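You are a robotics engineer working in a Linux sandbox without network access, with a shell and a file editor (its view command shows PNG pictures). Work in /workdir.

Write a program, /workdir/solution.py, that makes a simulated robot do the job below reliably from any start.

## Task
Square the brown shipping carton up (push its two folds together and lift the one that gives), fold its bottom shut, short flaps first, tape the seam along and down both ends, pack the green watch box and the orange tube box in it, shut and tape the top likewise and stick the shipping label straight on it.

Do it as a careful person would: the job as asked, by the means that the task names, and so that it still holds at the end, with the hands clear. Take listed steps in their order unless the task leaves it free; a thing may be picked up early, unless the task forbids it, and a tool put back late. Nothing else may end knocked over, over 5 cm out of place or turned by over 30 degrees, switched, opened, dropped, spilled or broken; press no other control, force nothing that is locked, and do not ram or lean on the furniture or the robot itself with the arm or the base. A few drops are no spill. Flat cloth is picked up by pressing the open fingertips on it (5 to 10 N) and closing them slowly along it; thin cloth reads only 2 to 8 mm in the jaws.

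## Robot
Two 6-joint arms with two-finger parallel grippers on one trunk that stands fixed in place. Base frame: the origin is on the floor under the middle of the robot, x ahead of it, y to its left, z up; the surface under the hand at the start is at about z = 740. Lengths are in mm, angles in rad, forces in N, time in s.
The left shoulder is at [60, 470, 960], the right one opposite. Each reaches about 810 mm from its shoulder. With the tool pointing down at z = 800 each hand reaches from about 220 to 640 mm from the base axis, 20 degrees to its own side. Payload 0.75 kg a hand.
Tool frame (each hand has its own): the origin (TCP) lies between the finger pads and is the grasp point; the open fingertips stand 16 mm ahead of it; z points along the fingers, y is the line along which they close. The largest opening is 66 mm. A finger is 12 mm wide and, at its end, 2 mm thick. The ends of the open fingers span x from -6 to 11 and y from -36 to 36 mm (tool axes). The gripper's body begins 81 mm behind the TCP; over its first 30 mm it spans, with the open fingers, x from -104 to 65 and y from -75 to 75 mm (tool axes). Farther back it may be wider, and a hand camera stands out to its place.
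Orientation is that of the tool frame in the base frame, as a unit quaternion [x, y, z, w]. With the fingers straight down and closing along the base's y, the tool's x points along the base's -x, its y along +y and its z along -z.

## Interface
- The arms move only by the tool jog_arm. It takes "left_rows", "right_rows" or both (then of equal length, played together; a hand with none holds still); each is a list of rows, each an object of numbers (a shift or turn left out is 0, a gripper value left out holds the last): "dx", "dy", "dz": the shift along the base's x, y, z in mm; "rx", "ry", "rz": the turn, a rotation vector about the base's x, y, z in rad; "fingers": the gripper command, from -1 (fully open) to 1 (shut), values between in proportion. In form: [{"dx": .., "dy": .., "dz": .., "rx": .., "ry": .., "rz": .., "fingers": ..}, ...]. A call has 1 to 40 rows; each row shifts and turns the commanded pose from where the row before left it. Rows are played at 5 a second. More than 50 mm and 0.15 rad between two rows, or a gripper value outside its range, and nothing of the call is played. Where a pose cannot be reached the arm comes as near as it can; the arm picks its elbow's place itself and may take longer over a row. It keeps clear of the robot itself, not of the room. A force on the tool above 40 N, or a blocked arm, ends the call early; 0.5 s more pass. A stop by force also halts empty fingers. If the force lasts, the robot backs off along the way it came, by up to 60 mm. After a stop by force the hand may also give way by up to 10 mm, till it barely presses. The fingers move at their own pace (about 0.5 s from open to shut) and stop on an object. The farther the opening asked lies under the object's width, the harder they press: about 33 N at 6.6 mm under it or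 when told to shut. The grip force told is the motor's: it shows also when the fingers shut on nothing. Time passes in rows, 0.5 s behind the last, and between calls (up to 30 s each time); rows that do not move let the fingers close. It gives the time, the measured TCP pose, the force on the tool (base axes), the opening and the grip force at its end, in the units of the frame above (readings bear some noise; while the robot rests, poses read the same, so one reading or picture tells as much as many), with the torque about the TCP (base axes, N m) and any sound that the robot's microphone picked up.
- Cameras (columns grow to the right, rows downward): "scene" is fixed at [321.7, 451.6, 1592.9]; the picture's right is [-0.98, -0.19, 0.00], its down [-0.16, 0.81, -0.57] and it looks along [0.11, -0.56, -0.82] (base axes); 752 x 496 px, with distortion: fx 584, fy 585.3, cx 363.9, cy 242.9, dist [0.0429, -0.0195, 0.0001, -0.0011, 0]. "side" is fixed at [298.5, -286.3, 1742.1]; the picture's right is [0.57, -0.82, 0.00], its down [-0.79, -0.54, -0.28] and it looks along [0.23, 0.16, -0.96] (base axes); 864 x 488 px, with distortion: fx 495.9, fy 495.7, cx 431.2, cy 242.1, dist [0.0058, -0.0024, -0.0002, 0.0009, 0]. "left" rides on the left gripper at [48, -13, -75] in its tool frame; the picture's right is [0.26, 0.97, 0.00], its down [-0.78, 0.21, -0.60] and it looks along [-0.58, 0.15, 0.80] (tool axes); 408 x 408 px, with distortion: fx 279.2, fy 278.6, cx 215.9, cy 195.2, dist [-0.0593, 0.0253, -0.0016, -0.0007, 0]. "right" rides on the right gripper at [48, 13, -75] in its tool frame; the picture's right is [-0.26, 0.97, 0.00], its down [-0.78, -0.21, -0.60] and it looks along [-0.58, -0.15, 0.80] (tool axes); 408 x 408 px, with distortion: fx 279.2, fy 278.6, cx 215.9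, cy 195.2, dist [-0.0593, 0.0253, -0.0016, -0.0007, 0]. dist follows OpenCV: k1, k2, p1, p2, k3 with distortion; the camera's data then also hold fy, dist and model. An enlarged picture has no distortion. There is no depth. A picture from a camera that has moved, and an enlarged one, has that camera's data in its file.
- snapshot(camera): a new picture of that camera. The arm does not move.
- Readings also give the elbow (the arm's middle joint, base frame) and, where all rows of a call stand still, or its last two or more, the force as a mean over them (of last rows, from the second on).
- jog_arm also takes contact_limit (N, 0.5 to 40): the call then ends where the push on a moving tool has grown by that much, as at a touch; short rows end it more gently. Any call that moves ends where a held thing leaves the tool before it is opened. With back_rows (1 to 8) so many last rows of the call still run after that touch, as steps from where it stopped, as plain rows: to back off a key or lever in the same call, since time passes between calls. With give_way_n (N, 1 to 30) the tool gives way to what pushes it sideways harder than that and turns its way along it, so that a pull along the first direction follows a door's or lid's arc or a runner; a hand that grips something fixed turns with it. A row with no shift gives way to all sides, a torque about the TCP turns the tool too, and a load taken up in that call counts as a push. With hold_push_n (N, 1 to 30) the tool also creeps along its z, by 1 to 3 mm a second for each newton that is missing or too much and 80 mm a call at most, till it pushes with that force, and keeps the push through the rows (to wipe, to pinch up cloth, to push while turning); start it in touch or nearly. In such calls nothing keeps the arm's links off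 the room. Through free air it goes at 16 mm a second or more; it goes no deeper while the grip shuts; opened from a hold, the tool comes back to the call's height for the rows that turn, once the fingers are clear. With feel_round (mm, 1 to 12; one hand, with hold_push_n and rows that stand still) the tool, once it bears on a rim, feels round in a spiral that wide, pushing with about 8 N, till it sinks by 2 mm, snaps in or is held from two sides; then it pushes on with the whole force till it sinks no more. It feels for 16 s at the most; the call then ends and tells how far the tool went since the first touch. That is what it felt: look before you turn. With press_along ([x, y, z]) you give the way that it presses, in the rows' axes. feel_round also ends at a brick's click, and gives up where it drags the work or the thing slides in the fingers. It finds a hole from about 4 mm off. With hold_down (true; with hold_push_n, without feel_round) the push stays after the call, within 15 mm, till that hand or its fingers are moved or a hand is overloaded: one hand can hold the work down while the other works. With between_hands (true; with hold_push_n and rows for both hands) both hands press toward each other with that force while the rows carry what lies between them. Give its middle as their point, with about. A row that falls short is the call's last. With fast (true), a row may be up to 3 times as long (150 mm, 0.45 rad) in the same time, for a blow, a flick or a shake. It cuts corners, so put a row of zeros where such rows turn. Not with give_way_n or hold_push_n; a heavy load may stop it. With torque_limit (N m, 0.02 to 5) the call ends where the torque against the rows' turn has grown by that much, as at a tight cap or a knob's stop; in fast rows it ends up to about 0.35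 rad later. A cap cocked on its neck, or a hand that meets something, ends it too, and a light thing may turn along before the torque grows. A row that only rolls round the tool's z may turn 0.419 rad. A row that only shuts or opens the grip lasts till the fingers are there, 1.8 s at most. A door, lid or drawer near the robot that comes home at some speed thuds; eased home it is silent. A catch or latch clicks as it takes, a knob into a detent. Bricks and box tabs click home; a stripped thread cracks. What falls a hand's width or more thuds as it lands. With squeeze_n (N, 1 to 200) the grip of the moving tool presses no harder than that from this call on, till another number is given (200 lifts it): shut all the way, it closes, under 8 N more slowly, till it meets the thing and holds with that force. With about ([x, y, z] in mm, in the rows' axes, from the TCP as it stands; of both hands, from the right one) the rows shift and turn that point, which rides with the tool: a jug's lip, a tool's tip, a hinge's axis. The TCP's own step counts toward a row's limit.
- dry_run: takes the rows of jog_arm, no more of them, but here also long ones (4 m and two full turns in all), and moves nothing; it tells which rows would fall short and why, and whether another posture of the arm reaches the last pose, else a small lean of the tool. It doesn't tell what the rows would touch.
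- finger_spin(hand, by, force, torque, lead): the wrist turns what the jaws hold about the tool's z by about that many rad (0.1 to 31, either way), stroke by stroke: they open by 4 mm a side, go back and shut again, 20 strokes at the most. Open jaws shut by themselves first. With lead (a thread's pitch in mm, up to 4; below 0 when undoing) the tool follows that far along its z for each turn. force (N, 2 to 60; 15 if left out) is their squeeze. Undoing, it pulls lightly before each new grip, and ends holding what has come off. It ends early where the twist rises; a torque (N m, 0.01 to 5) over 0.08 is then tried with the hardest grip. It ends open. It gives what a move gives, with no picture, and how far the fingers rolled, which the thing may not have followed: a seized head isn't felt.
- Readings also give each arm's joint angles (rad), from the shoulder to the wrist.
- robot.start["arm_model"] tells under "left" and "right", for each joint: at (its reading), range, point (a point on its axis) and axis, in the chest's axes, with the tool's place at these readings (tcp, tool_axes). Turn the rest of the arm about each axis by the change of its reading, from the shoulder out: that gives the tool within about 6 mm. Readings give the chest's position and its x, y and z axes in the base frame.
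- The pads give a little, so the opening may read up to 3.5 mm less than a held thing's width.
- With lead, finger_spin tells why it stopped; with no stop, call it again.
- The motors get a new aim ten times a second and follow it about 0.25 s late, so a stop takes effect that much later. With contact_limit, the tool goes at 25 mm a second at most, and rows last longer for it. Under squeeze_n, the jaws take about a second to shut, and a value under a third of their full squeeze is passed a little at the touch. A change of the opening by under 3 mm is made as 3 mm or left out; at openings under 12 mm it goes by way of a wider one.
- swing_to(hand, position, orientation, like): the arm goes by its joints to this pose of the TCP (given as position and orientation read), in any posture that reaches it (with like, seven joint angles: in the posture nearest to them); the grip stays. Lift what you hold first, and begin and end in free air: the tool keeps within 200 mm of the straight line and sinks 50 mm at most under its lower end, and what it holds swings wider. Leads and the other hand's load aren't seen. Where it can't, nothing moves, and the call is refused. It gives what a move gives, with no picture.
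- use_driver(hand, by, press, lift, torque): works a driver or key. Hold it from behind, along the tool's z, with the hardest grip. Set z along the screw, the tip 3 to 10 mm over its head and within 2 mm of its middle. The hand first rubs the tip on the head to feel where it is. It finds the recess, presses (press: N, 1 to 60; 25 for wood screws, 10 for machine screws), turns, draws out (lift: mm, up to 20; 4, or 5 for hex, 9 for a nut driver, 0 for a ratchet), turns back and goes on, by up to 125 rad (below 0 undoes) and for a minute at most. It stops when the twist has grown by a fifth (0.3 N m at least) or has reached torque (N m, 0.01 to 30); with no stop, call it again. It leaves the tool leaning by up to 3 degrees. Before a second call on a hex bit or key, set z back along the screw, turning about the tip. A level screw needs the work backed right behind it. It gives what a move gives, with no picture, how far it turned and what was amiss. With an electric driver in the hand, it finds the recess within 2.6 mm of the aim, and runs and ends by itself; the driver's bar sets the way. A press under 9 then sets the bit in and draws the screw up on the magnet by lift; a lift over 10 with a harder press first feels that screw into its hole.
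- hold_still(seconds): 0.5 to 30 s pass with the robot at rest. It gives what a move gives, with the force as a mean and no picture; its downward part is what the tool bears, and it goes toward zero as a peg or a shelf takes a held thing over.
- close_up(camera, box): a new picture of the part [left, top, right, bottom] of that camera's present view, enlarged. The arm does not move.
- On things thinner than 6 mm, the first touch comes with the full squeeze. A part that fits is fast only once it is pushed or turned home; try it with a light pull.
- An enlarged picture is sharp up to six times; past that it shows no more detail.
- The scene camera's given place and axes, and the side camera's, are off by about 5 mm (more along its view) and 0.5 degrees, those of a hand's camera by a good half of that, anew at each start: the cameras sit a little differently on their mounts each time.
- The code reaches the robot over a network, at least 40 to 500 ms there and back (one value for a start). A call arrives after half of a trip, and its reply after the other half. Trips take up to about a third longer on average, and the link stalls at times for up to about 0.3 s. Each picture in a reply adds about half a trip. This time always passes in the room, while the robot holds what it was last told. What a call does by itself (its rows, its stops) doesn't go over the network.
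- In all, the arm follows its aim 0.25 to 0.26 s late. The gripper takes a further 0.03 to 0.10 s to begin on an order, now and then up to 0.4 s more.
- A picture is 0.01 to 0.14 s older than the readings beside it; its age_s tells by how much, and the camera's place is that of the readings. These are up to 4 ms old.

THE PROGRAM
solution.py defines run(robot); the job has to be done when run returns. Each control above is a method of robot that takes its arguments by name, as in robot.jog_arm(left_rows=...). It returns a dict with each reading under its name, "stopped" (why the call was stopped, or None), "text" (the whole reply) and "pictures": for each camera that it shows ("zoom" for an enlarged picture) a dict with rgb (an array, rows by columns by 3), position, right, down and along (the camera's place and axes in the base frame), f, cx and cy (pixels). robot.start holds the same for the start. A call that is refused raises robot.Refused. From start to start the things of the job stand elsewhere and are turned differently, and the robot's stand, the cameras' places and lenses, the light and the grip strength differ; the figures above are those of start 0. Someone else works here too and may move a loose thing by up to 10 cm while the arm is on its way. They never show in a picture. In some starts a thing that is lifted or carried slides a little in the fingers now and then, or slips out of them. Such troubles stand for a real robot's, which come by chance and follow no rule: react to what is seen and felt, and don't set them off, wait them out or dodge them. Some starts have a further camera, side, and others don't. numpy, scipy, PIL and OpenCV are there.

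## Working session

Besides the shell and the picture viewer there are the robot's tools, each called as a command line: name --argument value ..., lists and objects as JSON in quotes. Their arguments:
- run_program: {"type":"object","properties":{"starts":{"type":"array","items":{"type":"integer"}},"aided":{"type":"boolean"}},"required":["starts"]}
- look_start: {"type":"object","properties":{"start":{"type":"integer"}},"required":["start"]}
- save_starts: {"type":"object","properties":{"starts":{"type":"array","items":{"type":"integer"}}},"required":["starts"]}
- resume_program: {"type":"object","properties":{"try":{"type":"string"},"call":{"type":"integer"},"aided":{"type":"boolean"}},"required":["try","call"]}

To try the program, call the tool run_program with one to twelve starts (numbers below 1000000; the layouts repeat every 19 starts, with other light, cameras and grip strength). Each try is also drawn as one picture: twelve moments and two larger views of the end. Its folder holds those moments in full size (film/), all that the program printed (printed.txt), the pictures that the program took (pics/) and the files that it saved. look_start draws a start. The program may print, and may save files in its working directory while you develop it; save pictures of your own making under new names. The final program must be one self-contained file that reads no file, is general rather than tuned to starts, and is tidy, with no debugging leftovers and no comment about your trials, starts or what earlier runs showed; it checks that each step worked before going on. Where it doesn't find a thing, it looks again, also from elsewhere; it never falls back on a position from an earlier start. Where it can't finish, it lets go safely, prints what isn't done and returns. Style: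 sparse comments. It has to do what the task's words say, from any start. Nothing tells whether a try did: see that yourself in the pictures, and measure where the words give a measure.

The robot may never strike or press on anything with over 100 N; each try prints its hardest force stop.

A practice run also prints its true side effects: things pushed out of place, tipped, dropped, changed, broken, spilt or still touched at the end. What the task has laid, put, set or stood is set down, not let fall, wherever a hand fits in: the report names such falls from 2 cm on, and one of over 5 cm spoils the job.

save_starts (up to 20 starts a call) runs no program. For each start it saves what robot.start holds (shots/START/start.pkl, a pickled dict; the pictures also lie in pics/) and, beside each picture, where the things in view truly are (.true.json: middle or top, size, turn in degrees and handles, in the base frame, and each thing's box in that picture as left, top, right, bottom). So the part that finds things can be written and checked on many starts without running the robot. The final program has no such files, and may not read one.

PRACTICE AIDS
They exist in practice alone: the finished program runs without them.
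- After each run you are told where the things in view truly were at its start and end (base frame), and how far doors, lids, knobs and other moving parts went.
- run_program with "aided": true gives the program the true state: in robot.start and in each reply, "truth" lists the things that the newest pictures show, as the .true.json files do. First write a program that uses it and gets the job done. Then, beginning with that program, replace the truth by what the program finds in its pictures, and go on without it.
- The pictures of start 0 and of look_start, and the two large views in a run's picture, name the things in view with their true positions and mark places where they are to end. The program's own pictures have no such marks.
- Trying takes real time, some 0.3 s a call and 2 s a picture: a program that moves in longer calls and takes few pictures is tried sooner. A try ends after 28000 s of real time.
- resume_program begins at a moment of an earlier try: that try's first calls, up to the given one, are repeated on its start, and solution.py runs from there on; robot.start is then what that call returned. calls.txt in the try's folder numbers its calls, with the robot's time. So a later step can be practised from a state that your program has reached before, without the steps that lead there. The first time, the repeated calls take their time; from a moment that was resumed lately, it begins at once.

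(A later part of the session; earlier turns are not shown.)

```bash
cd /workdir && cat src/00_geometry.py src/10_motion.py src/20_body.py
```

```text
import contextlib
import copy
import functools
import itertools
import math
import re
import numpy as np
import cv2
from scipy.ndimage import map_coordinates
from scipy.optimize import least_squares
from scipy.sparse.csgraph import dijkstra
from scipy.spatial.transform import Rotation

TABLE = 740.0
X, Y, Z = np.eye(3)
HANDS = ('left', 'right')
OPEN, SHUT = -1.0, 1.0
rad = math.radians


class Trouble(Exception):
    pass


def vec(*a):
    return np.array(a, float)


def norm(v):
    return float(np.linalg.norm(v))


def unit(v):
    return np.asarray(v, float) / norm(v)


def rot(v):
    return cv2.Rodrigues(np.asarray(v, float))[0]


def unrot(R):
    return Rotation.from_matrix(R).as_rotvec()


def rot_y(a):
    c, s = math.cos(a), math.sin(a)
    return np.array([[c, 0, s], [0, 1, 0], [-s, 0, c]])


def rot_z(a):
    c, s = math.cos(a), math.sin(a)
    return np.array([[c, -s, 0], [s, c, 0], [0, 0, 1]])


def wrap(a):
    return (a + math.pi) % (2 * math.pi) - math.pi


def frame(z, y):
    """Tool axes with the fingers along z, closing as nearly along y as they can."""
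    z = unit(z)
    y = unit(np.asarray(y, float) - z * np.dot(y, z))
    return np.column_stack([np.cross(y, z), y, z])


def pointing(d, pitch):
    return unit(d) * math.cos(rad(pitch)) - Z * math.sin(rad(pitch))


def chisel(d, pitch, flip=1):
    """Tool axes that point along d, pitch degrees down, with one finger above the other."""
    return frame(pointing(d, pitch), flip * pointing(d, pitch - 90))


def fork(d, pitch, flip=1):
    """Likewise with the fingers side by side; unflipped, the hand's camera is underneath."""
    return frame(pointing(d, pitch), flip * np.cross(Z, unit(d)))


def with_point(tip, P, R):
    """The pose that has this point of the tool at P."""
    return P - R @ tip, R


class Camera:
    def __init__(self, pic):
        self.rgb = pic.get('rgb')
        self.pos = np.array(pic['position'], float)
        u, _, v = np.linalg.svd(np.column_stack([pic['right'], pic['down'], pic['along']]))
        self.R = u @ v
        self.K = np.array([[pic['f'], 0, pic['cx']], [0, pic.get('fy', pic['f']), pic['cy']], [0, 0, 1.0]])
        self.dist = np.array(pic.get('dist', np.zeros(5)), float)

    def at(self, pos, R):
        c = Camera.__new__(Camera)
        c.__dict__.update(self.__dict__, pos=pos, R=R)
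        return c

    def project(self, P):
        c = (np.asarray(P, float) - self.pos) @ self.R
        z = np.maximum(c[..., 2], 1e-3)
        x, y = np.clip(c[..., 0] / z, -3, 3), np.clip(c[..., 1] / z, -3, 3)
        k1, k2, p1, p2, k3 = self.dist
        r2 = np.minimum(x * x + y * y, 1.5)
        s = 1 + r2 * (k1 + r2 * (k2 + r2 * k3))
        u = x * s + 2 * p1 * x * y + p2 * (r2 + 2 * x * x)
        v = y * s + p1 * (r2 + 2 * y * y) + 2 * p2 * x * y
        return np.stack([u * self.K[0, 0] + self.K[0, 2], v * self.K[1, 1] + self.K[1, 2]], -1)

    def rays(self, uv):
        uv = np.asarray(uv, float)
        n = cv2.undistortPoints(uv.reshape(-1, 1, 2), self.K, self.dist).reshape(-1, 2)
        d = np.c_[n, np.ones(len(n))] @ self.R.T
        return (d / np.linalg.norm(d, axis=1, keepdims=True)).reshape(uv.shape[:-1] + (3,))

    def on_level(self, uv, z):
        d = self.rays(uv)
        return self.pos + d * ((z - self.pos[2]) / d[..., 2])[..., None]

    def inside(self, uv, margin=0):
        h, w = self.rgb.shape[:2]
        return (uv.min(-1) >= margin) & (uv[..., 0] <= w - 1 - margin) & (uv[..., 1] <= h - 1 - margin)


class Arm:
    """One arm. Poses are true ones: the readings corrected by err, which the cameras find."""
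    UPPER, FORE, HAND = vec(59.55, 0, 300), 300.0, 199.8
    LOW = vec(-3.05, -1.81, 0.035, -3.05, -1.83, -3.05)
    HIGH = vec(3.05, 1.22, 3.10, 3.05, 2.19, 3.05)
    STIFF = vec(80, 480, 400, 65, 85, 15) * 1000  # N mm a rad
    FRICTION = vec(1.7, 10.5, 5, 2.7, 3.3, 2) / 1000

    def __init__(self, name, start):
        self.name = name
        self.side = side = 1 if name == 'left' else -1
        self.shoulder = np.array(start['chest position']) + vec(60, 470 * side, 0)
        self.sign = vec(-side, 1, 1, -side, 1, -side)
        self.err = np.zeros(17)  # joint offsets, base shift, base tilt, camera shift, camera turn
        self.slack = np.zeros(6)
        self.tip = np.zeros(3)  # the point of the tool that presses
        self.let_go()
        self.read(start)
        self.resync()
        if name in start.get('pictures', {}):
            self.lens = Camera(start['pictures'][name])
            p, R = self.chain(self.q)[:2]
            self.mount = R.T @ (self.lens.pos - p), R.T @ self.lens.R

    def read(self, reply):
        n = self.name
        q = np.array(reply[n + '_joint angles'])[[0, 1, 3, 4, 5, 6]]
        self.q = self.joints(np.array(reply[n + '_position']), Rotation.from_quat(reply[n + '_orientation']).as_matrix(), q)[0]
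        if abs(self.q - q).max() > 0.02:
            self.q = q
        self.force = np.array(reply[n + '_force'])
        self.opening, self.squeeze = reply[n + '_opening'], reply[n + '_grip_force']

    def take(self, parts):
        """From now on the hand carries these solids, given in its own frame."""
        self.held, self.width = parts, self.opening

    def let_go(self):
        self.held, self.width = solids(), 0.0
        self.weight = 0.0, np.zeros(3)  # of what it holds, and where that bears

    def resync(self):
        self.bias = np.zeros(6)
        self.aim = self.chain(self.q + self.sag(self.q) + self.FRICTION * self.slack)[:2]
        self.goal_q, self.load = self.q.copy(), np.zeros(3)

    def chain(self, q):
        a = q * self.sign
        R = rot_z(a[0]) @ rot_y(a[1])
        elbow = self.shoulder + R @ self.UPPER
        R = R @ rot_y(a[2])
        wrist = elbow + R[:, 2] * self.FORE
        R = R @ rot_z(a[3]) @ rot_y(a[4]) @ rot_z(a[5])
        return wrist + R[:, 2] * self.HAND, R, elbow, wrist

    def sag(self, q):
        p, R, elbow, wrist = self.chain(q)
        out = rot_z(q[0] * self.sign[0])[:, 0]
        hand = p + R @ vec(-15, 0, -100) - wrist
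        moment = np.cross(hand, -Z) @ unit(wrist - elbow) * self.sign[3]
        return vec(0, -4 - 0.029 * (wrist - self.shoulder) @ out,
                   5.7 - 0.047 * (wrist - elbow) @ out - 0.033 * hand @ out, -0.067 * moment, 0, 0) / 1000

    def jacobian(self, q, tip):
        points = [p + R @ tip for p, R, _, _ in map(self.chain, q + np.vstack([np.zeros(6), 1e-4 * np.eye(6)]))]
        return (np.array(points[1:]) - points[0]).T / 1e-4

    def joints(self, p, R, near):
        """Joint angles for a pose, nearest to near, and the room left to their limits (rad)."""
        d = p - R[:, 2] * self.HAND - self.shoulder
        upper, slant = norm(self.UPPER), math.atan2(self.UPPER[0], self.UPPER[2])
        c = (d @ d - upper ** 2 - self.FORE ** 2) / (2 * upper * self.FORE)
        bend = math.acos(min(1, max(-1, c)))
        a0 = math.atan2(d[1], d[0])
        a1 = math.atan2(math.hypot(d[0], d[1]), d[2]) - slant
        a1 -= math.atan2(self.FORE * math.sin(bend), upper + self.FORE * math.cos(bend))
        M = (rot_z(a0) @ rot_y(a1 + bend + slant)).T @ R
        both = [self.sign * vec(a0, a1, bend + slant, math.atan2(s * M[1, 2], s * M[0, 2]),
                                s * math.acos(min(1, max(-1, M[2, 2]))), math.atan2(s * M[2, 1], -s * M[2, 0]))
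                for s in (1, -1)]
        q = min((near + wrap(q - near) for q in both), key=lambda q: abs(q - near).sum() + 2 * (q[4] * near[4] < 0))
        return q, min((q - self.LOW).min(), (self.HIGH - q).min(), 2 * (1 - c))

    def place(self, q, err=None):
        e = self.err if err is None else err
        p, R = self.chain(q + e[:6])[:2]
        B = rot([e[9], e[10], 0])
        return B @ (p - self.shoulder) + self.shoulder + e[6:9], B @ R

    def solve(self, p, R, near=None):
        e = self.err
        B = rot([e[9], e[10], 0]).T
        near = self.goal_q if near is None else near
        q, room = self.joints(B @ (p - self.shoulder - e[6:9]) + self.shoulder, B @ R, near + e[:6])
        q = q - e[:6]
        return q, min(room, (q - self.LOW).min(), (self.HIGH - q).min())

    def reaching(self, q, P, tip=np.zeros(3)):
        """The posture with this point of the tool at P and the wrist's joints as they are."""
        q = q.copy()
        for _ in range(6):
            p, R = self.place(q)
            q[:3] += np.linalg.solve(self.jacobian(q, tip)[:, :3], P - p - R @ tip)
        return q

    def trace(self, poses, q):
        """Follows the poses from posture q: the least room to a limit or to a straight wrist (rad), and the last posture."""
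        least = 1.0
        for (p0, R0), (p1, R1) in zip(poses[:1] + poses, poses):
            r = unrot(R1 @ R0.T)
            n = math.ceil(max(norm(p1 - p0) / 60, norm(r) / 0.25, 0.5))
            for t in np.arange(1, n + 1) / n:
                q, room = self.solve(p0 + t * (p1 - p0), rot(t * r) @ R0, q)
                least = min(least, room, abs(q[4] + self.err[4]) - 0.25, abs(q[4]) - 0.2)
        return least, q

    def postures(self, poses):
        """The two postures in which these poses can be begun, each with its room."""
        q = self.solve(*poses[0], vec(0, 0.3, 1.3, 0, 1.2, 0))[0]
        other = self.solve(*poses[0], np.r_[q[:3], wrap(q[3] + math.pi), -q[4], wrap(q[5] + math.pi)])[0]
        return [(q, self.trace(poses, q)[0]) for q in (q, other)]

    def posture(self, poses):
        return max(self.postures(poses), key=lambda t: min(t[1], 0.12) - 0.04 * (t[0][4] < 0))

    def camera(self, q, err=None):
        e = self.err if err is None else err
        p, R = self.place(q, e)
        return p + R @ (self.mount[0] + e[11:14]), R @ rot(e[14:17]) @ self.mount[1]

    @property
    def pose(self):
        return self.place(self.q)

    @property
    def goal(self):
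        return self.place(self.goal_q)

    @property
    def point(self):
        return self.pose[0] + self.pose[1] @ self.tip

    @property
    def lag(self):
        return self.goal[0] + self.goal[1] @ self.tip - self.point

    def more(self, axes=np.eye(3), most=20):
        """The load that would make up the tip's present lag along these axes."""
        A = np.atleast_2d(axes)
        J = self.jacobian(self.q, self.tip)
        f = self.load + A.T @ A @ np.linalg.inv(J / self.STIFF @ J.T + 0.2 * np.eye(3)) @ A.T @ A @ self.lag
        along = A.T @ A @ f
        return f - along * max(0, 1 - most / max(norm(along), 1e-6))

    def lead(self, q, load):
        strain = sum(f @ self.jacobian(q, at) for f, at in ((load, self.tip), (self.weight[0] * Z, self.weight[1])) if f.any()) / self.STIFF
        return self.sag(q) + self.FRICTION * self.slack + strain

    def row(self, q, load):
        """The jog row that brings the joints to q, with their sag and friction made up for."""
        self.slack = np.clip(self.slack + (q - self.goal_q) / 0.002, -1, 1)
        self.bias *= math.exp(-abs(q - self.goal_q).max() / 0.5)
        p, R = self.chain(q + self.lead(q, load) + self.bias)[:2]
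        d, r = p - self.aim[0], unrot(R @ self.aim[1].T)
        k = min(1, 49 / max(norm(d), 1), 0.147 / max(norm(r), 0.01))
        self.aim = self.aim[0] + k * d, rot(k * r) @ self.aim[1]
        self.goal_q, self.load = q, load
        return dict(zip(('dx', 'dy', 'dz', 'rx', 'ry', 'rz'), map(float, k * np.r_[d, r])))


class Rig:
    def __init__(self, robot):
        self.robot = robot
        self.arms = {h: Arm(h, robot.start) for h in HANDS}
        self.left, self.right = self.arms['left'], self.arms['right']
        self.fixed = {n: Camera(p) for n, p in robot.start.get('pictures', {}).items() if n not in HANDS}
        self.fixed_err = {n: np.zeros(6) for n in self.fixed}
        self.sounds = []

    def heard(self, reply):
        self.sounds += [word for line in reply.get('text', '').split('\n') if line.startswith('heard') for word in re.findall('rip|snap', line)]
        if 'left_position' in reply:
            for arm in self.arms.values():
                arm.read(reply)
        return reply

    def play(self, joints, grips=None, loads=None, ramp=3, **options):
        """joints: arm -> joint angles row by row; grips: arm -> gripper value; loads: arm -> force to press with."""
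        n = max(map(len, joints.values()))
        share = np.minimum(1, np.arange(1, n + 1) / min(n, ramp))[:, None]
        loads = {arm: (loads or {}).get(arm, arm.load) for arm in joints}
        loads = {arm: f if np.ndim(f) == 2 else arm.load + share * (f - arm.load) for arm, f in loads.items()}
        for first in range(0, n, 40):
            rows = {}
            for arm, qs in joints.items():
                grip = np.broadcast_to((grips or {}).get(arm, np.nan), n)
                rows[arm.name + '_rows'] = [
                    dict(arm.row(qs[min(i, len(qs) - 1)], loads[arm][i]), **({} if np.isnan(grip[i]) else {'fingers': float(grip[i])}))
                    for i in range(first, min(n, first + 40))]
            reply = self.heard(self.robot.jog_arm(**rows, **options))
            why = reply['stopped'] or ('out of reach' if 'out of reach' in reply['text'] else None)
            if why:
                for arm in self.arms.values():
                    if arm in joints or reply['stopped']:
                        arm.resync()
            self.check_loads()
            if why:
                return why
        return None

    def check_loads(self):
        for arm in self.arms.values():
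            if arm.opening < 0.4 * arm.width - 0.3:
                arm.let_go()
                raise Trouble('something slipped out of the %s hand' % arm.name)

    def move(self, ways, grips=None, loads=None, step=30, turn=0.1, rest=0, **options):
        """ways: arm -> poses (p, R), joined by straight lines; the arms' lists run in step. A load is one force, or one a pose."""
        at, ends = {arm: arm.goal for arm in ways}, [0]
        joints = {arm: [arm.goal_q] for arm in ways}
        for i in range(max(map(len, ways.values()))):
            legs = {}
            for arm, way in ways.items():
                p, R = (old if new is None else new for old, new in zip(at[arm], way[min(i, len(way) - 1)]))
                legs[arm] = at[arm], p - at[arm][0], unrot(R @ at[arm][1].T)
                at[arm] = np.asarray(p, float), R
            n = max(math.ceil(max(norm(d) / step, norm(r) / turn, 0.01) - 1e-6) for _, d, r in legs.values())
            for arm, ((p, R), d, r) in legs.items():
                for t in np.arange(1, n + 1) / n:
                    q, room = arm.solve(p + t * d, rot(t * r) @ R, joints[arm][-1])
                    if room < 0 and room < arm.solve(*arm.goal)[1] - 0.01:
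                        raise Trouble('the %s hand cannot reach %s' % (arm.name, np.round(p + t * d)))
                    joints[arm].append(q)
            ends.append(ends[-1] + n)
        rows = np.arange(1, ends[-1] + rest + 1)
        loads = {arm: f if np.ndim(f) == 1 else np.column_stack([np.interp(rows, ends, c) for c in np.vstack([arm.load, f]).T])
                 for arm, f in (loads or {}).items()}
        return self.play({arm: qs[1:] + qs[-1:] * rest for arm, qs in joints.items()}, grips, loads, **options)

    def go(self, arm, p=None, R=None, grip=None, **options):
        return self.move({arm: [(p, R)]}, None if grip is None else {arm: grip}, **options)

    def shift(self, arm, d, **options):
        return self.go(arm, arm.goal[0] + d, **options)

    def sweep(self, arm, way, grip=None):
        """way: joint angles, joined by straight lines in joint space."""
        grips, joints, q0 = None if grip is None else {arm: grip}, [], arm.goal_q

        def towards(a, b):
            fine = [arm.chain(a + (b - a) * t)[:2] for t in np.linspace(0, 1, 9)]
            n = max(max(norm(v[0] - u[0]) / 38, norm(unrot(v[1] @ u[1].T)) / 0.125) for u, v in zip(fine, fine[1:]))
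            n = max(1, math.ceil(max(8 * n, abs(b - a).max() / 0.2)))
            return [a + (b - a) * t for t in np.arange(1, n + 1) / n]

        for q1 in way:
            if q0[4] * q1[4] < 0:
                straight = q0 + (q1 - q0) * q0[4] / (q0[4] - q1[4])
                bent = vec(0, 0, 0, 0, math.copysign(0.28, q0[4]), 0)
                why = self.play({arm: joints + towards(q0, straight + bent)}, grips) or self.swing(arm, straight - bent)
                if why:
                    return why
                joints, q0 = [], straight - bent
            joints += towards(q0, q1)
            q0 = q1
        return self.play({arm: joints}, grips)

    def swing(self, arm, q):
        """Goes to q by the joints: the only way through the straight wrist."""
        arm.slack = np.clip(arm.slack + (q - arm.goal_q) / 0.002, -1, 1)
        aimed = q + arm.lead(q, arm.load) + arm.bias
        p, R = arm.chain(aimed)[:2]
        try:
            reply = self.heard(self.robot.swing_to(hand=arm.name, position=p.tolist(), orientation=Rotation.from_matrix(R).as_quat().tolist(),
                                                   like=np.insert(aimed, 2, 0).tolist()))
        except self.robot.Refused as why:
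            raise Trouble('the %s wrist cannot swing over (%s)' % (arm.name, why))
        arm.aim, arm.goal_q = (p, R), q
        if reply['stopped']:
            self.left.resync()
            self.right.resync()
        self.check_loads()
        return reply['stopped']

    def settle(self, *arms, within=1.2, tries=3):
        """In free air: closes in on the goal. It leaves off where a hand does not follow."""
        before = dict.fromkeys(arms, math.inf)
        for _ in range(tries):
            off = {arm: norm(arm.pose[0] - arm.goal[0]) for arm in before}
            before = {arm: gap for arm, gap in off.items() if within < gap < max(5, 0.7 * before[arm])}
            if not before:
                break
            goals = {arm: [arm.goal_q] for arm in before}
            for arm in before:
                arm.bias = arm.joints(*arm.aim, arm.q)[0] - arm.q - arm.lead(arm.q, arm.load)
                arm.goal_q = arm.q.copy()
            self.play(goals)

    def look(self, name):
        """A picture, with its camera at the true place."""
        cam = Camera(self.heard(self.robot.snapshot(camera=name))['pictures'][name])
        if name in HANDS:
            arm = self.arms[name]
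            R = cam.R @ arm.mount[1].T
            cam.q = arm.joints(cam.pos - R @ arm.mount[0], R, arm.q)[0]
            return cam.at(*arm.camera(cam.q))
        return self.corrected(name, cam)

    def corrected(self, name, cam, err=None):
        e, given = self.fixed_err[name] if err is None else err, getattr(cam, 'given', cam)
        cam = cam.at(given.pos + e[:3], rot(e[3:]) @ given.R)
        cam.given = given
        return cam

    def zoom(self, name, P, half):
        """An enlarged picture from a fixed camera of half mm around P."""
        cam = self.corrected(name, self.fixed[name])
        h, w = cam.rgb.shape[:2]
        s = min(half * cam.K[0, 0] / norm(P - cam.pos), h / 2)
        u, v = np.clip(cam.project(P), s, (w - s, h - s))
        box = [int(u - s), int(v - s), int(u + s), int(v + s)]
        return self.corrected(name, Camera(self.heard(self.robot.close_up(camera=name, box=box))['pictures']['zoom']))


def corners(*ranges):
    return np.array(list(itertools.product(*ranges)), float)


def solids(*shapes):
    """Convex solids, each as its eight corners and its three axes."""
    return np.array([np.vstack([points, np.eye(3)]) for points in shapes]).reshape(-1, 11, 3)


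def placed(parts, p, R):
    parts = parts @ R.T
    parts[:, :8] += p
    return parts


def block(centre, R, size):
    return placed(solids(corners(*np.outer(size, (-0.5, 0.5)))), centre, R)


def above(parts, z):
    parts = parts.copy()
    parts[:, :8, 2] = np.maximum(parts[:, :8, 2], z)
    return parts


def gaps(A, B, far=60.0):
    """The distance, or a little less, from each solid of A to the nearest of B; below 0 they overlap."""
    low_a, high_a, low_b, high_b = A[:, None, :8].min(2), A[:, None, :8].max(2), B[:, :8].min(1), B[:, :8].max(1)
    rough = np.minimum(far, np.linalg.norm(np.maximum(0, np.maximum(low_a - high_b, low_b - high_a)), axis=-1))
    i, j = np.nonzero(rough < far)
    if len(i):
        a, b = A[i], B[j]
        across = np.cross(a[:, 8:, None], b[:, None, 8:]).reshape(-1, 9, 3) + 1e-7
        axes = np.concatenate([a[:, 8:], b[:, 8:], across / np.linalg.norm(across, axis=-1, keepdims=True)], 1)
        pa, pb = axes @ a[:, :8].transpose(0, 2, 1), axes @ b[:, :8].transpose(0, 2, 1)
        apart = np.maximum(pa.min(2) - pb.max(2), pb.min(2) - pa.max(2)).max(1)
        rough[i, j] = np.where(rough[i, j] > 0, np.maximum(apart, rough[i, j]), apart)
    return np.minimum(far, rough.min(1, initial=far))


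FINGER_CUTS = [corners((-w, w), (0, t), (z,)) for z, w, t in ((16, 6, 2), (-8, 14, 17), (-32, 22, 32), (-81, 32, 38))]
FINGER = [np.vstack(pair) for pair in zip(FINGER_CUTS, FINGER_CUTS[1:])]
FINGERS = 2 * len(FINGER)


@functools.lru_cache(None)
def hand_solids(name, opening):
    """The fingers and the gripper's body in the tool frame."""
    side = 1 if name == 'left' else -1
    return solids(*[(piece + opening / 2 * Y) * (1, s, 1) for piece in FINGER for s in (1, -1)],
                  corners((-33, 33), (-75, 75), (-128, -81)), corners((33, 65), (-13 * side - 16, -13 * side + 16), (-111, -79)),
                  corners((-104, -33), (-30, 30), (-111, -85)), corners((-118, -33), (-30, 30), (-145, -111)),
                  corners((-35, 35), (-40, 40), (-228, -128)))


def arm_solids(arm, q=None, opening=None):
    """The hand, what it holds, the forearm and the upper arm."""
    q = arm.q if q is None else q
    elbow, wrist = arm.chain(q + arm.err[:6])[2:]
    side = rot_z(q[0] * arm.sign[0])[:, 1]
    hand = np.concatenate([hand_solids(arm.name, round(arm.opening if opening is None else opening)), arm.held])
    links = [block((a + b) / 2, frame(b - a, side), (w, w, norm(b - a) + 50)) for a, b, w in ((elbow, wrist, 80), (arm.shoulder, elbow, 120))]
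    return np.concatenate([placed(hand, *arm.place(q))] + links)


TRUNK = solids(corners((-300, 160), (-700, 700), (0, 845)),
               *[corners((-45, 165), (y - 105, y + 105), (0, 1000)) for y in (-470, 470)])


def clearance(arm, qs, things, opening=None, skip=0):
    """For each posture, the arm's distance from the things and its hand's from the trunk; skip leaves out the foremost solids."""
    parts = np.array([arm_solids(arm, q, gap) for q, gap in zip(qs, np.broadcast_to(opening, len(qs)))])
    return np.minimum(gaps(parts[:, skip:].reshape(-1, 11, 3), things).reshape(len(qs), -1).min(1),
                      gaps(parts[:, :-2].reshape(-1, 11, 3), TRUNK).reshape(len(qs), -1).min(1) - 10)


def find_way(arm, q0, q1, things, opening, margin):
    """Postures that lead from q0 to q1 clear of the things, or None."""
    weight = vec(500, 450, 350, 130, 200, 90)
    ends = np.minimum(margin, clearance(arm, [q0, q1], things, opening)) - 3

    def free(a, b):
        qs = a + np.linspace(0, 1, int(norm((b - a) * weight) / 22) + 3)[1:-1, None] * (b - a)
        need = np.minimum(*[end + margin / 190 * np.linalg.norm((qs - q) * weight, axis=1) for end, q in zip(ends, (q0, q1))])
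        return (clearance(arm, qs, things, opening) >= np.minimum(margin, need)).all()

    if free(q0, q1):
        return [q1]
    nodes, rng = [], np.random.default_rng(margin)
    low, high = arm.LOW + vec(0.1, 0.1, 0.5, 0.1, 2.15 if min(q0[4], q1[4]) > 0 else 0.1, 0.1), arm.HIGH - 0.1
    for q in (q0, q1):
        p, R = arm.place(q)
        home = unit((arm.shoulder - p) * (1, 1, 0))
        for d in (60 * Z, 140 * Z, 240 * Z, -70 * R[:, 2], 90 * (Z - R[:, 2]), 90 * (Z + home), 190 * (Z + home), 120 * home):
            node, room = arm.solve(p + d, R, q)
            nodes += [node] * int(room > 0.02)
    for spread in (0.15, 0.35, 0.7):
        mix = rng.uniform(0, 1, (40, 1))
        nodes += list(np.clip(q0 + mix * (q1 - q0) + rng.normal(0, spread, (40, 6)) - (0, spread, 0, 0, 0, 0), low, high))
        nodes = [q for q, gap in zip(nodes, clearance(arm, nodes, things, opening)) if gap > min(margin, ends.min() + 10)]
        points = np.array([q0, q1] + nodes)
        cost = np.linalg.norm((points[:, None] - points) * weight, axis=2) + 60
        cost[0, 1] = cost[1, 0] = 0
        known = set()
        for _ in range(150):
            before = dijkstra(cost, indices=1, return_predecessors=True)[1]
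            if before[0] < 0:
                break
            way = [0]
            while way[-1] != 1:
                way.append(before[way[-1]])
            for i, j in zip(way, way[1:]):
                if (i, j) not in known and not free(points[i], points[j]):
                    cost[i, j] = cost[j, i] = 0
                    break
                known.add((i, j))
            else:
                return list(points[way[1:]])
    return None


def paint(cam, parts, margin=0):
    """The pixels that these solids cover."""
    mask = np.zeros(cam.rgb.shape[:2], np.uint8)
    for P in parts[:, :8]:
        depth = (P - cam.pos) @ cam.R[:, 2] - 12
        if depth.max() > 0:
            A, B, a, b = P[depth > 0], P[depth <= 0], depth[depth > 0], depth[depth <= 0]
            t = (a[:, None] / (a[:, None] - b))[..., None]
            P = np.vstack([A, (A[:, None] + t * (B - A[:, None])).reshape(-1, 3)])
            c = (P - cam.pos) @ cam.R
            uv = c[:, :2] / c[:, 2:] * np.diag(cam.K)[:2] + cam.K[:2, 2]
            cv2.fillConvexPoly(mask, cv2.convexHull(np.round(uv).astype(np.int32)), 1)
    return cv2.dilate(mask, np.ones((2 * margin + 1,) * 2)) > 0
```

```bash
cd /workdir && cat src/25_things.py src/28_sight.py src/30_flat.py
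```

```text
LONG, SHORT, HEIGHT, FLAP, CARD = 210.0, 150.0, 106.0, 76.0, 3.5
SPAN = LONG + SHORT
FAR, LEFT, NEAR, RIGHT = range(4)


class Carton:
    """The opened carton. Its frame lies in the middle of the upper rim, x along the seam. Flap angles: 0 straight, 90 shut."""

    def __init__(self, p, R, skew=0.0, upper=(0, 0, 0, 0), lower=(0, 0, 0, 0)):
        self.p, self.R, self.skew = np.array(p, float), R, skew
        self.upper, self.lower = np.array(upper, float), np.array(lower, float)

    def but(self, **changes):
        return Carton(**{**self.__dict__, **changes})

    @property
    def yaw(self):
        return math.atan2(self.R[1, 0], self.R[0, 0])

    @property
    def pose(self):
        return vec(*self.p[:2], self.yaw)

    def moved(self, pose):
        return self.but(p=vec(*pose[:2], self.p[2]), R=rot_z(pose[2]))

    def solid(self):
        return block(self.at(0, 0, 2 - HEIGHT / 2), self.R, (LONG + 12, SHORT + 12, HEIGHT + 14))

    def at(self, *P):
        return self.p + self.R @ vec(*P)

    def heading(self, degrees):
        return self.R @ rot_z(rad(degrees))[:, 0]

    def hinge(self, side):
        """The middle of a wall's upper crease, its direction, the wall's outward normal and half its length."""
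        across = self.heading(90 - self.skew)
        arms = [self.R[:, 0] * LONG / 2, across * SHORT / 2, -self.R[:, 0] * LONG / 2, -across * SHORT / 2]
        along = unit(arms[(side + 1) % 4])
        return self.p + arms[side] - self.R[:, 2] * 4 * (side % 2 == 0), along, np.cross(along, self.R[:, 2]), norm(arms[(side + 1) % 4])

    def on_flap(self, side, angle, r, aside=0.0, off=CARD):
        """The point r from the crease and off from the inner face, and the flap's outward normal."""
        p, along, out, _ = self.hinge(side)
        c, s = math.cos(rad(angle)), math.sin(rad(angle))
        normal = c * out + s * self.R[:, 2]
        return p + r * (c * self.R[:, 2] - s * out) + aside * along + off * normal, normal

    def panels(self):
        """Solids for the four walls, the upper flaps and the lower flaps."""
        walls, flaps, up = [], [[], []], self.R[:, 2]
        for side in range(4):
            p, along, out, half = self.hinge(side)
            tall = HEIGHT - 8 * (side % 2 == 0)
            walls.append(block(p + (CARD * out - tall * up) / 2, frame(up, out), (2 * half, CARD, tall)))
            for end, angle, crease, way in ((0, self.upper[side], p, up), (1, self.lower[side], p - tall * up, -up)):
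                c, s = math.cos(rad(angle)), math.sin(rad(angle))
                d, normal = c * way - s * out, c * out + s * way
                flaps[end].append(block(crease + (FLAP * d + CARD * normal) / 2, frame(d, normal), (2 * half - 7, CARD, FLAP)))
        return np.concatenate(walls + flaps[0] + flaps[1])


# The tape gun in its own frame: lying on its side, x from the handle to the roller, z up.
ROLLER, ROLLER_RADIUS = vec(141.5, -50.5, 0), 12.0
GUN = solids(corners((-153, -27), (-30, -6), (-18, 18)), corners((-20, 90), (-47, 63), (-29, 29)), corners((90, 153), (-62, -20), (-29, 27)))

GOODS = {'green': vec(90, 55, 42), 'orange': vec(105, 38, 38)}
LABEL, FEEDER, BOARD = vec(114, 76), vec(118, 120, 75), vec(190, 160, 9)


def leaflet_solids(half=210):
    return solids(*[corners((x, 97), (-half, half), (0, z)) for x, z in ((-96, 50), (-63, 120), (-17, 190), (30, 265))])


def sample(image, uv, order=1):
    return map_coordinates(image, [uv[..., 1], uv[..., 0]], order=order)


def ramp(value, low, high):
    return np.clip((value - low) / (high - low), 0, 1)


def on_table(pose, P):
    """Points of a thing that lies at pose (x, y, yaw); pose may be a stack of poses."""
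    pose, P = np.asarray(pose, float), np.asarray(P, float)
    x, y, yaw = np.moveaxis(pose, -1, 0)[(..., *[None] * (P.ndim - 1))]
    c, s = np.cos(yaw), np.sin(yaw)
    return np.stack([x + c * P[..., 0] - s * P[..., 1], y + s * P[..., 0] + c * P[..., 1], TABLE + P[..., 2] + 0 * x], -1)


def raw_tones(cam):
    L = np.log(cv2.GaussianBlur(cam.rgb.astype(np.float32), (0, 0), 0.7) + 4)
    return np.dstack([L[..., 0] - L[..., 2], L[..., 1] - (L[..., 0] + L[..., 2]) / 2, L.mean(2)])


def table_tone(cam, free):
    uv = cam.project(corners(range(300, 620, 6), range(-600, 300, 6), (TABLE,)))
    u, v = uv[sample(free, uv, 0) > 0].round().astype(int).T
    tones = raw_tones(cam)[v, u] if len(u) > 150 else raw_tones(cam)[free > 0]
    return np.median(tones[tones[:, 0] < np.percentile(tones[:, 0], 15) + 0.15], 0)


class View:
    """A picture's colours against the table's grey, each from 0 to 1, and its edges."""

    def __init__(self, cam, free, grey):
        self.cam, self.free, self.grey = cam, free, grey
        self.tones = tones = (raw_tones(cam) - grey).astype(np.float32)
        warm, green, light = np.moveaxis(tones, 2, 0)
        lit, pale = ramp(light, -2.2, -1.6), ramp(warm, 0.36, 0.24) * ramp(green, 0.2, 0.1)
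        self.colours = {'brown': ramp(warm, 0.24, 0.4) * ramp(green, -0.2, -0.1) * ramp(green, 0.4, 0.3) * lit,
                        'orange': ramp(warm + 0.75 * np.minimum(light + 0.4, 0), 0.64, 0.76) * ramp(green, -0.25, -0.15) * lit,
                        'red': ramp(warm, 0.6, 0.9) * ramp(green, -0.2, -0.3) * lit,
                        'green': ramp(green - 0.25 * warm, 0.15, 0.3) * lit,
                        'white': ramp(light, -0.1, 0.25) * pale,
                        'dark': ramp(light, -0.15, -0.45) * pale}
        self.colours['card'] = self.colours['brown'] * (1 - self.colours['orange'])
        for name in GOODS:  # white letters break these colours up
            self.colours[name] = cv2.morphologyEx(self.colours[name], cv2.MORPH_CLOSE, np.ones((9, 9)))
        gx, gy = (cv2.Sobel(tones * np.float32([1.5, 2.5, 1]), -1, *d, scale=1 / 8) for d in ((1, 0), (0, 1)))
        self.tensor = [(a * b).sum(2) for a, b in ((gx, gx), (gx, gy), (gy, gy))]

    def without(self, parts):
        view = copy.copy(self)
        view.free = self.free * ~paint(self.cam, parts, 2)
        return view

    def likeness(self, weights):
        return (weights.get('else', 0) + sum(w * self.colours[name] for name, w in weights.items() if name != 'else')) * self.free

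    def contrast(self, P, along):
        """How clear an edge runs through each point, from 0 to 1, and whether the point shows."""
        uv = self.cam.project(P)
        t = self.cam.project(P + along) - uv
        xx, xy, yy = (sample(image, uv) for image in self.tensor)
        square = (t ** 2).sum(-1) + 1e-9
        across = (xx * t[..., 1] ** 2 - 2 * xy * t[..., 0] * t[..., 1] + yy * t[..., 0] ** 2) / square
        strength = np.sqrt(np.maximum(0, across - 2 * (xx + yy - across)))
        return strength / (strength + 0.06), sample(self.free, uv, 0)


def lines(ends, step=7):
    """Points along these lines, and their directions."""
    rows = [np.r_[p, unit(np.subtract(b, a))] for a, b in ends for p in np.linspace(a, b, int(math.dist(a, b) / step) + 2)[1:-1]]
    return np.array(rows)


def block_edges(parts, step=7):
    first, second = np.array([(i, i | k) for k in (1, 2, 4) for i in range(8) if not i & k]).T
    A, D = parts[:, first].reshape(-1, 3), (parts[:, second] - parts[:, first]).reshape(-1, 3)
    length = np.linalg.norm(D, axis=1)
    count = np.where(length > 10, np.ceil(length / step), 0).astype(int)
    i = np.repeat(np.arange(len(A)), count)
    t = (np.arange(len(i)) - (np.cumsum(count) - count)[i] + 0.5) / count[i]
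    return np.c_[A[i] + t[:, None] * D[i], D[i] / length[i, None]]


def circle(x, y, z, radius, count):
    return np.array([(x + radius * math.cos(a), y + radius * math.sin(a), z, -math.sin(a), math.cos(a), 0) for a in np.arange(count) * 2 * math.pi / count])


def hidden(eye, P, parts):
    """Which points lie behind these blocks."""
    axes = parts[:, 8:]
    spans = axes @ parts[:, :8].transpose(0, 2, 1)
    start, run = np.einsum('kij,nj->nki', axes, P), np.einsum('kij,nj->nki', axes, eye - P) + 1e-9
    t = np.stack([(spans.min(2) + 0.6 - start) / run, (spans.max(2) - 0.6 - start) / run])
    return (np.maximum(t.min(0).max(2), 0) < t.max(0).min(2)).any(1)


def poses_round(pose, step, turn, n, turns=None):
    turns = n if turns is None else turns
    return pose + corners(*[np.arange(-k, k + 1) * d for k, d in ((n, step), (n, step), (turns, turn))])


class Model:
    """A thing's look. patches: (points, weights of the colours there); edges: points and directions; body: blocks that hide its edges."""

    def __init__(self, patches, edges, body=solids()):
        self.patches, self.edges, self.body = patches, edges, body
        self.radius = np.linalg.norm(edges[:, :2], axis=1).max()

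    def colour_score(self, views, poses, thin=1):
        total = np.zeros(len(poses))
        for P, weights in self.patches:
            P = P[::thin]
            for view in views:
                image = view.likeness(weights)
                total += np.concatenate([sample(image, view.cam.project(on_table(some, P)), int(thin == 1)).mean(1)
                                         for some in np.array_split(poses, len(poses) // 4000 + 1)])
        return total

    def resemblance(self, views, pose):
        """The share of the best possible colour score that the thing reaches, where it shows."""
        best = sum((max(0, *[w for name, w in weights.items() if name != 'else']) + weights.get('else', 0))
                   * sample(view.free, view.cam.project(on_table(pose, P)), 0).mean() for P, weights in self.patches for view in views)
        return self.colour_score(views, pose[None])[0] / max(best, 0.05)

    def edge_score(self, views, poses):
        """The edges' clearness, summed over the views, and how much of them shows."""
        total, shown = np.zeros((2, len(poses)))
        for view in views:
            middle = poses[len(poses) // 2]
            E = self.edges[~hidden(rot_z(-middle[2]) @ (view.cam.pos - on_table(middle, 0 * Z)), self.edges[:, :3], self.body)]
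            P = on_table(poses, E[:, :3])
            clear, free = view.contrast(P, on_table(poses, E[:, :3] + E[:, 3:]) - P)
            total, shown = total + ((clear - 0.15) * free).mean(1), shown + free.mean(1)
        return total, shown

    def search(self, views, low, high, step, yaws):
        """The likeliest few poses in a region, by colour alone."""
        poses = corners(np.arange(low[0], high[0], step), np.arange(low[1], high[1], step), yaws)
        score, found = self.colour_score(views, poses, 3), []
        for _ in range(4):
            found.append(poses[score.argmax()])
            score[np.linalg.norm((poses - found[-1]) * (1, 1, self.radius), axis=1) < 3 * step] = -9
        return found

    def fit(self, views, guesses, reach=12.0):
        """The best pose near the guesses, the clearness of its edges there and how much of them shows."""
        fits = []
        for pose in guesses:
            step = reach / 3
            while step > 0.2:
                poses = poses_round(pose, step, step / self.radius, 3 if step > 1.2 else 1)
                edges, shown = self.edge_score(views, poses) if step < 5 else (0, 0)
                score = self.colour_score(views, poses) + 2 * edges
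                pose, step = poses[score.argmax()], step / 2
            fits.append((score.max(), pose, edges[score.argmax()] / max(shown[score.argmax()], 0.01), shown[score.argmax()]))
        return max(fits, key=lambda fit: fit[0])[1:]


def grid(x, y, z, step):
    return corners(*[np.linspace(a, b, max(2, round((b - a) / step) + 1)) for a, b in (x, y)], (z,))


def ring(x, y, z, step=20):
    P = corners(x, y, (z,))[[0, 1, 3, 2, 0]]
    return lines(zip(P, P[1:]), step)


def box_model(name, floor=BOARD[2], roll=0, pitch=0):
    """Its top is printed: half in its colour, half in white."""
    (x, y, z), R = GOODS[name] / 2, rot(vec(roll, pitch, 0))
    middle = (floor + z) * Z
    body = block(middle, R, GOODS[name])
    return Model([(middle + grid((3 - x, x - 3), (5, y - 2), z, 5) @ R.T, {name: 1.9, 'else': -0.4}),
                  (middle + grid((3 - x, x - 3), (2 - y, -2), z, 7) @ R.T, {'white': 0.4, name: -0.4, 'brown': -0.5, 'dark': -0.3, 'else': 0.1}),
                  (ring((-x - 28, x + 28), (-y - 28, y + 28), middle[2])[:, :3], {name: -1})], block_edges(body, 5), body)


def leaflet_model():
    (low, a), (high, b), half = (-96, 0), (80, 265), 210
    face = np.array([(low + t * (high - low), y, t * b) for t in np.linspace(0.04, 0.8, 5) for y in np.linspace(6 - half, half - 6, 12)])
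    beside = np.vstack([face[::12] - 22 * Y, face[11::12] + 22 * Y, face[:12] * (1, 1, 0) - 25 * X])
    rim = [(high, half, b), (low, half, a), (low, -half, a), (high, -half, b)]
    return Model([(face, {'white': 2, 'card': 0.8, 'else': -0.8}), (beside, {'white': -1})], lines(zip(rim, rim[1:]), 12))


def gun_model():
    handle, hub = solids(corners((-153, -27), (-27.5, -8), (13, 44))), (37, 9.5, 53.5)
    return Model([(circle(*hub, 24, 18)[:, :3], {'red': 2, 'else': -1}), (circle(*hub, 47, 18)[:, :3], {'orange': 1, 'else': -0.5}),
                  (grid((-148, -60), (-23, -12), 44, 8), {'red': 2, 'else': -1})],
                 np.vstack([circle(*hub, 54, 30), circle(*hub, 37, 20), block_edges(handle)]), handle)


def label_model(z=FEEDER[2]):
    """On its dark feeder, or higher up on the carton."""
    x, y = np.outer(LABEL / 2, (-1, 1))
    round_it = (corners(range(-25, 80, 8), (-52, -45, 45, 52), (z,)), {'dark': 2, 'else': -1}) if z == FEEDER[2] else (ring(x * 1.15, y * 1.2, z)[:, :3], {'brown': 1, 'else': -0.5})
    return Model([(grid(x * 0.9, y * 0.9, z, 12), {'white': 1.5, 'else': -0.5}), round_it], ring(x, y, z, 5))


def board_model():
    x, y = np.outer(BOARD[:2] / 2, (-1, 1))
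    return Model([(grid(x * 0.94, y * 0.94, BOARD[2], 20), {'card': 2, 'else': -1}), (ring(x * 1.1, y * 1.1, 0)[:, :3], {'card': -1})], ring(x, y, BOARD[2]))


def flat_model():
    E, N = flat_outline()
    return Model([(grid((-172, 172), (-118, 118), 9, 35), {'card': 2, 'else': -1}), (ring((-190, 190), (-139, 139), 5, 30)[:, :3], {'card': -1})],
                 np.c_[E, np.cross(N, Z)])


def inner_points(parts, step):
    parts = parts.copy()
    parts[:, :8] = 0.92 * parts[:, :8] + 0.08 * parts[:, :8].mean(1, keepdims=True)
    return block_edges(parts, step)[::2, :3]


def carton_model(box):
    body = box.but(p=(box.p[2] - TABLE) * Z, R=np.eye(3)).panels()
    return Model([(inner_points(body, 40), {'brown': 4, 'else': -3})], block_edges(body, 10), body)


def panel_score(views, box, which):
    """How well these panels of the carton agree with the pictures."""
    body = box.panels()
    E, P, total = block_edges(body[which], 6), inner_points(body[which], 20), 0
    for view in views:
        clear, free = view.contrast(E[:, :3], E[:, 3:])
        uv = view.cam.project(P)
        total += ((clear - 0.17) * free * ~hidden(view.cam.pos, E[:, :3], body)).sum()
        total -= 2 * ((1 - sample(view.colours['brown'], uv)) * sample(view.free, uv, 0) * ~hidden(view.cam.pos, P, box.solid())).sum()
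    return total


def tape_edge(views, box, sign):
    """For each view, how well an edge of the tape shows from point to point beside the seam."""
    for view in views:
        P = np.array([[box.at(x, sign * y, CARD) for x in range(-99, 100, 6)] for y in range(20, 29)])
        clear, free = view.contrast(P, box.R[:, 0])
        yield max((clear - 0.17) * free, key=np.sum)


def fit_carton(views, box, wide=False, bends=True):
    """The carton's place, skew and flap angles that fit best, the clearness of its edges and how much of them shows."""
    def place(box, guesses, reach):
        pose, clear, shown = carton_model(box).fit(views, guesses, reach)
        return box.moved(pose), clear, shown

    def bend(side, angles):
        def score(a):
            tape = 2 * max(0, sum(c.sum() for c in tape_edge(views, box, 2 - side))) if a == 90 else 0
            return tape + panel_score(views, box.but(upper=np.where(np.arange(4) == side, a, box.upper)), [4 + side]) - min(25, 0.6 * abs(a - expected.upper[side]))
        box.upper[side] = max(angles, key=score)

    expected = box
    loose = bends and max(box.lower[LEFT], box.upper[LEFT]) < 80
    guesses = carton_model(box).search(views, box.p - 130, box.p + 130, 12, box.yaw + np.radians(np.arange(-40, 41, 8))) if wide else []
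    box, clear, shown = max((place(box.but(skew=box.skew + d), [box.pose] + guesses, 27) for d in ((0, -6, 6) if loose else (0,))), key=lambda fit: fit[1])
    if bends:
        for side in (LEFT, RIGHT):
            bend(side, [*range(-60, 61, 4)] + [90] * int(expected.upper[side] > 80))
        if box.upper[[LEFT, RIGHT]].max() < 80:
            for side in (FAR, NEAR):
                bend(side, range(-20, 141, 4))
        if loose:
            box.skew = max(box.skew + np.arange(-4, 5), key=lambda a: panel_score(views, box.but(skew=a), np.r_[0:4, 8:12]))
        box, clear, shown = place(box, [box.pose], 9)
    return box, clear, shown


def warmth(cam, blur=0.7):
    rgb = cam.rgb.astype(np.float32)
    return cv2.GaussianBlur(rgb[..., 0] - rgb[..., 2], (0, 0), blur)


def flat_outline():
    """Points on the flat carton's edges and their inward normals. x runs from the low fold to the raised one, 0 in the middle."""
    edges = [((0, -49), (0, 49), (1, 0)), ((SPAN, -53), (SPAN, 53), (-1, 0))]
    for s in (1, -1):
        edges += [((3, 129 * s), (147, 129 * s), (0, -s)), ((153, 129 * s), (357, 129 * s), (0, -s)),
                  ((3, 56 * s), (3, 125 * s), (1, 0)), ((357, 56 * s), (357, 129 * s), (-1, 0)),
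                  ((147, 56 * s), (147, 125 * s), (-1, 0)), ((153, 56 * s), (153, 125 * s), (1, 0))]
    rows = []
    for a, b, n in edges:
        for x, y in np.linspace(a, b, int(math.dist(a, b) / 7) + 2)[1:-1]:
            rows.append([x - SPAN / 2, y, CARD if x < SHORT and abs(y) > 128 else min(12.2, 7 + x * 5.2 / SHORT), *n, 0])
    return np.array(rows)[:, :3], np.array(rows)[:, 3:]


def find_steps(cam, image, free, P, inward, along, reach, least=12):
    """Where the picture steps up across each model edge point: pixels, normals, and which were found."""
    u = cam.project(P)
    t = cam.project(P + along) - u
    t /= np.linalg.norm(t, axis=1, keepdims=True) + 1e-9
    n = np.c_[-t[:, 1], t[:, 0]]
    n *= np.sign(((cam.project(P + inward) - u) * n).sum(1))[:, None]
    s = np.arange(-reach - 1, reach + 1.1, 0.5)
    line = u[:, None] + s[:, None] * n[:, None]
    f = sum(sample(image, line + k * t[:, None]) for k in (-1, 0, 1)) / 3
    ok = sample(free, line, 0) > 0
    g = (f[:, 4:] - f[:, :-4]) * (ok[:, 4:] & ok[:, :-4])
    i, r = np.clip(g.argmax(1), 1, g.shape[1] - 2), np.arange(len(u))
    a, b, c = g[r, i - 1], g[r, i], g[r, i + 1]
    d = s[2:-2][i] + 0.5 * np.clip(0.5 * (a - c) / np.minimum(a - 2 * b + c, -1e-6), -1, 1)
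    return u + d[:, None] * n, n, (b > least) & (a > 0) & (c > 0) & ok[:, len(s) // 2]


def in_sight(arm, cam, q):
    """The arm's solids that can come into this camera's picture."""
    parts = arm_solids(arm, q)
    return np.delete(parts, np.r_[FINGERS:FINGERS + 5, -2, -1], 0) if norm(arm.place(q)[0] - cam.pos) < 120 else parts


def free_view(rig, cam, margin=5):
    free = ~paint(cam, np.concatenate([in_sight(arm, cam, arm.q) for arm in rig.arms.values()]), margin)
    free[:2] = free[-2:] = free[:, :2] = free[:, -2:] = False
    return free.astype(np.uint8)


def table_edge(views):
    xs = np.arange(165, 345, 1.0)
    P = corners(xs, range(-600, 340, 8), (TABLE,)).reshape(len(xs), -1, 3)
    score = sum((clear * free).sum(1) for clear, free in (view.contrast(P, Y) for view in views))
    return xs[score > 0.4 * score.max() + 0.6 * score.min()].max() - 2


def match_flat(cam, free, pose, wide):
    """Fits the flat carton's outline in one picture, up to wide pixels from where it is expected."""
    E, N = flat_outline()
    P, N = on_table(pose, E), N @ rot_z(pose[2]).T
    image, soft = warmth(cam), warmth(cam, 1.5)
    u, inner, outer = cam.project(P), cam.project(P + 3 * N), cam.project(P - 3 * N)
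    middle = cam.K[:2, 2]
    shifts = corners(*[np.arange(-wide, wide + 1, 3)] * 2, (0,))[:, None, :2]
    best = -1, None
    for a in np.radians(np.arange(-8, 9, 2)) * min(1, wide / 30):
        def turned(uv):
            return (uv - middle) @ rot_z(a)[:2, :2].T + middle + shifts
        A, B = turned(inner), turned(outer)
        score = (np.clip(sample(soft, A, 0) - sample(soft, B, 0), -10, 30) * sample(free, A, 0) * sample(free, B, 0)).sum(1)
        if score.max() > best[0]:
            best = score.max(), turned(u)[score.argmax()]

    def moved(x):
        return cam.at(cam.pos + x[:3], rot(x[3:] / 300) @ cam.R)

    if best[1] is None or cam.inside(u).sum() < 30:
        return None
    seen = cam.inside(u)
    x = least_squares(lambda x: np.r_[(moved(x).project(P[seen]) - best[1][seen]).ravel(), 2 * x[:3]], np.zeros(6)).x
    for reach in (8, 6, 4, 3, 2):
        q, n, good = find_steps(moved(x), image, free, P, N, np.cross(N, Z), reach)
        if good.sum() < 40:
            return None
        x = least_squares(lambda x: np.r_[((moved(x).project(P[good]) - q[good]) * n[good]).sum(1), 0.02 * x],
                          x, loss='cauchy', f_scale=0.6).x
    good &= abs(((moved(x).project(P) - q) * n).sum(1)) < 1.2
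    if good.sum() < max(40, 0.55 * (sample(free, moved(x).project(P), 0) > 0).sum()):
        return None
    return E[good], q[good], n[good]


ERR_SPREAD = np.r_[[rad(3.5)] * 6, [5.0] * 3, [rad(0.4)] * 2, [2.0] * 3, [rad(0.3)] * 3]


def view_postures(arm, target, distance, rng, lean=0.85, count=150):
    """Postures in which the hand's camera looks down at target."""
    found = []
    for _ in range(30 * count):
        along = rot_z(rng.uniform(-math.pi, math.pi)) @ rot_y(lean * rng.uniform() ** 0.7) @ -Z
        C = frame(along, rng.normal(size=3))
        R = C @ arm.mount[1].T
        q, room = arm.solve(target - rng.uniform(0.87, 1.13) * distance * (along - 0.12 * C[:, 1]) - R @ arm.mount[0], R, vec(0.8, 0.3, 1.2, 0, 1.2, 0))
        if room > 0.08 and q[4] > 0.4 and abs(q[3]) < 1.5:
            found.append(q)
            if len(found) == count:
                break
    return found


def telling_views(arm, postures, count):
    """Those postures that together tell most about the arm's errors."""
    views, chosen, known = [], [], np.eye(17)
    for q in postures:
        p0, R0 = arm.camera(q)
        moves = [arm.camera(q, arm.err + 0.01 * d) for d in np.diag(ERR_SPREAD)]
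        J = np.array([np.r_[p1 - p0, 300 * unrot(R1 @ R0.T)] for p1, R1 in moves]).T / 0.01
        views.append((q, J.T @ J))
    while views and len(chosen) < count:
        q, gain = views.pop(int(np.argmax([np.linalg.slogdet(known + g)[1] for _, g in views])))
        chosen.append(q)
        known = known + gain
    return chosen


def adjust(rig, pose, sights, pull=0.0):
    """Fits the arms' and cameras' errors and the carton's pose to all edge points; gives the misfit of each picture."""
    names = list(rig.fixed)
    spread = np.r_[ERR_SPREAD, ERR_SPREAD, np.tile([4, 4, 4, rad(0.4), rad(0.4), rad(0.4)], len(names)), 100, 100, 1]
    if pull:
        spread[-3:] = pull, pull, pull / 100

    def misfits(x):
        x, out = x * spread, []
        for name, cam, (E, q, n) in sights:
            if name in HANDS:
                k = 17 * HANDS.index(name)
                cam = cam.at(*rig.arms[name].camera(cam.q, x[k:k + 17]))
            else:
                k = 34 + 6 * names.index(name)
                cam = rig.corrected(name, cam, x[k:k + 6])
            out.append(((cam.project(on_table(pose + x[-3:], E)) - q) * n).sum(1))
        return out

    x = np.r_[rig.left.err, rig.right.err, np.ravel([rig.fixed_err[n] for n in names]), 0, 0, 0] / spread
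    for loss in ('linear', 'soft_l1'):
        x = least_squares(lambda x: np.r_[np.concatenate(misfits(x)), x * 1.0], x, loss=loss, f_scale=1.0, max_nfev=12).x
    out, x = misfits(x), x * spread
    rig.left.err, rig.right.err = x[:17], x[17:34]
    rig.fixed_err = dict(zip(names, x[34:-3].reshape(-1, 6)))
    return pose + x[-3:], [float(np.sqrt(np.mean(e ** 2))) for e in out]
```

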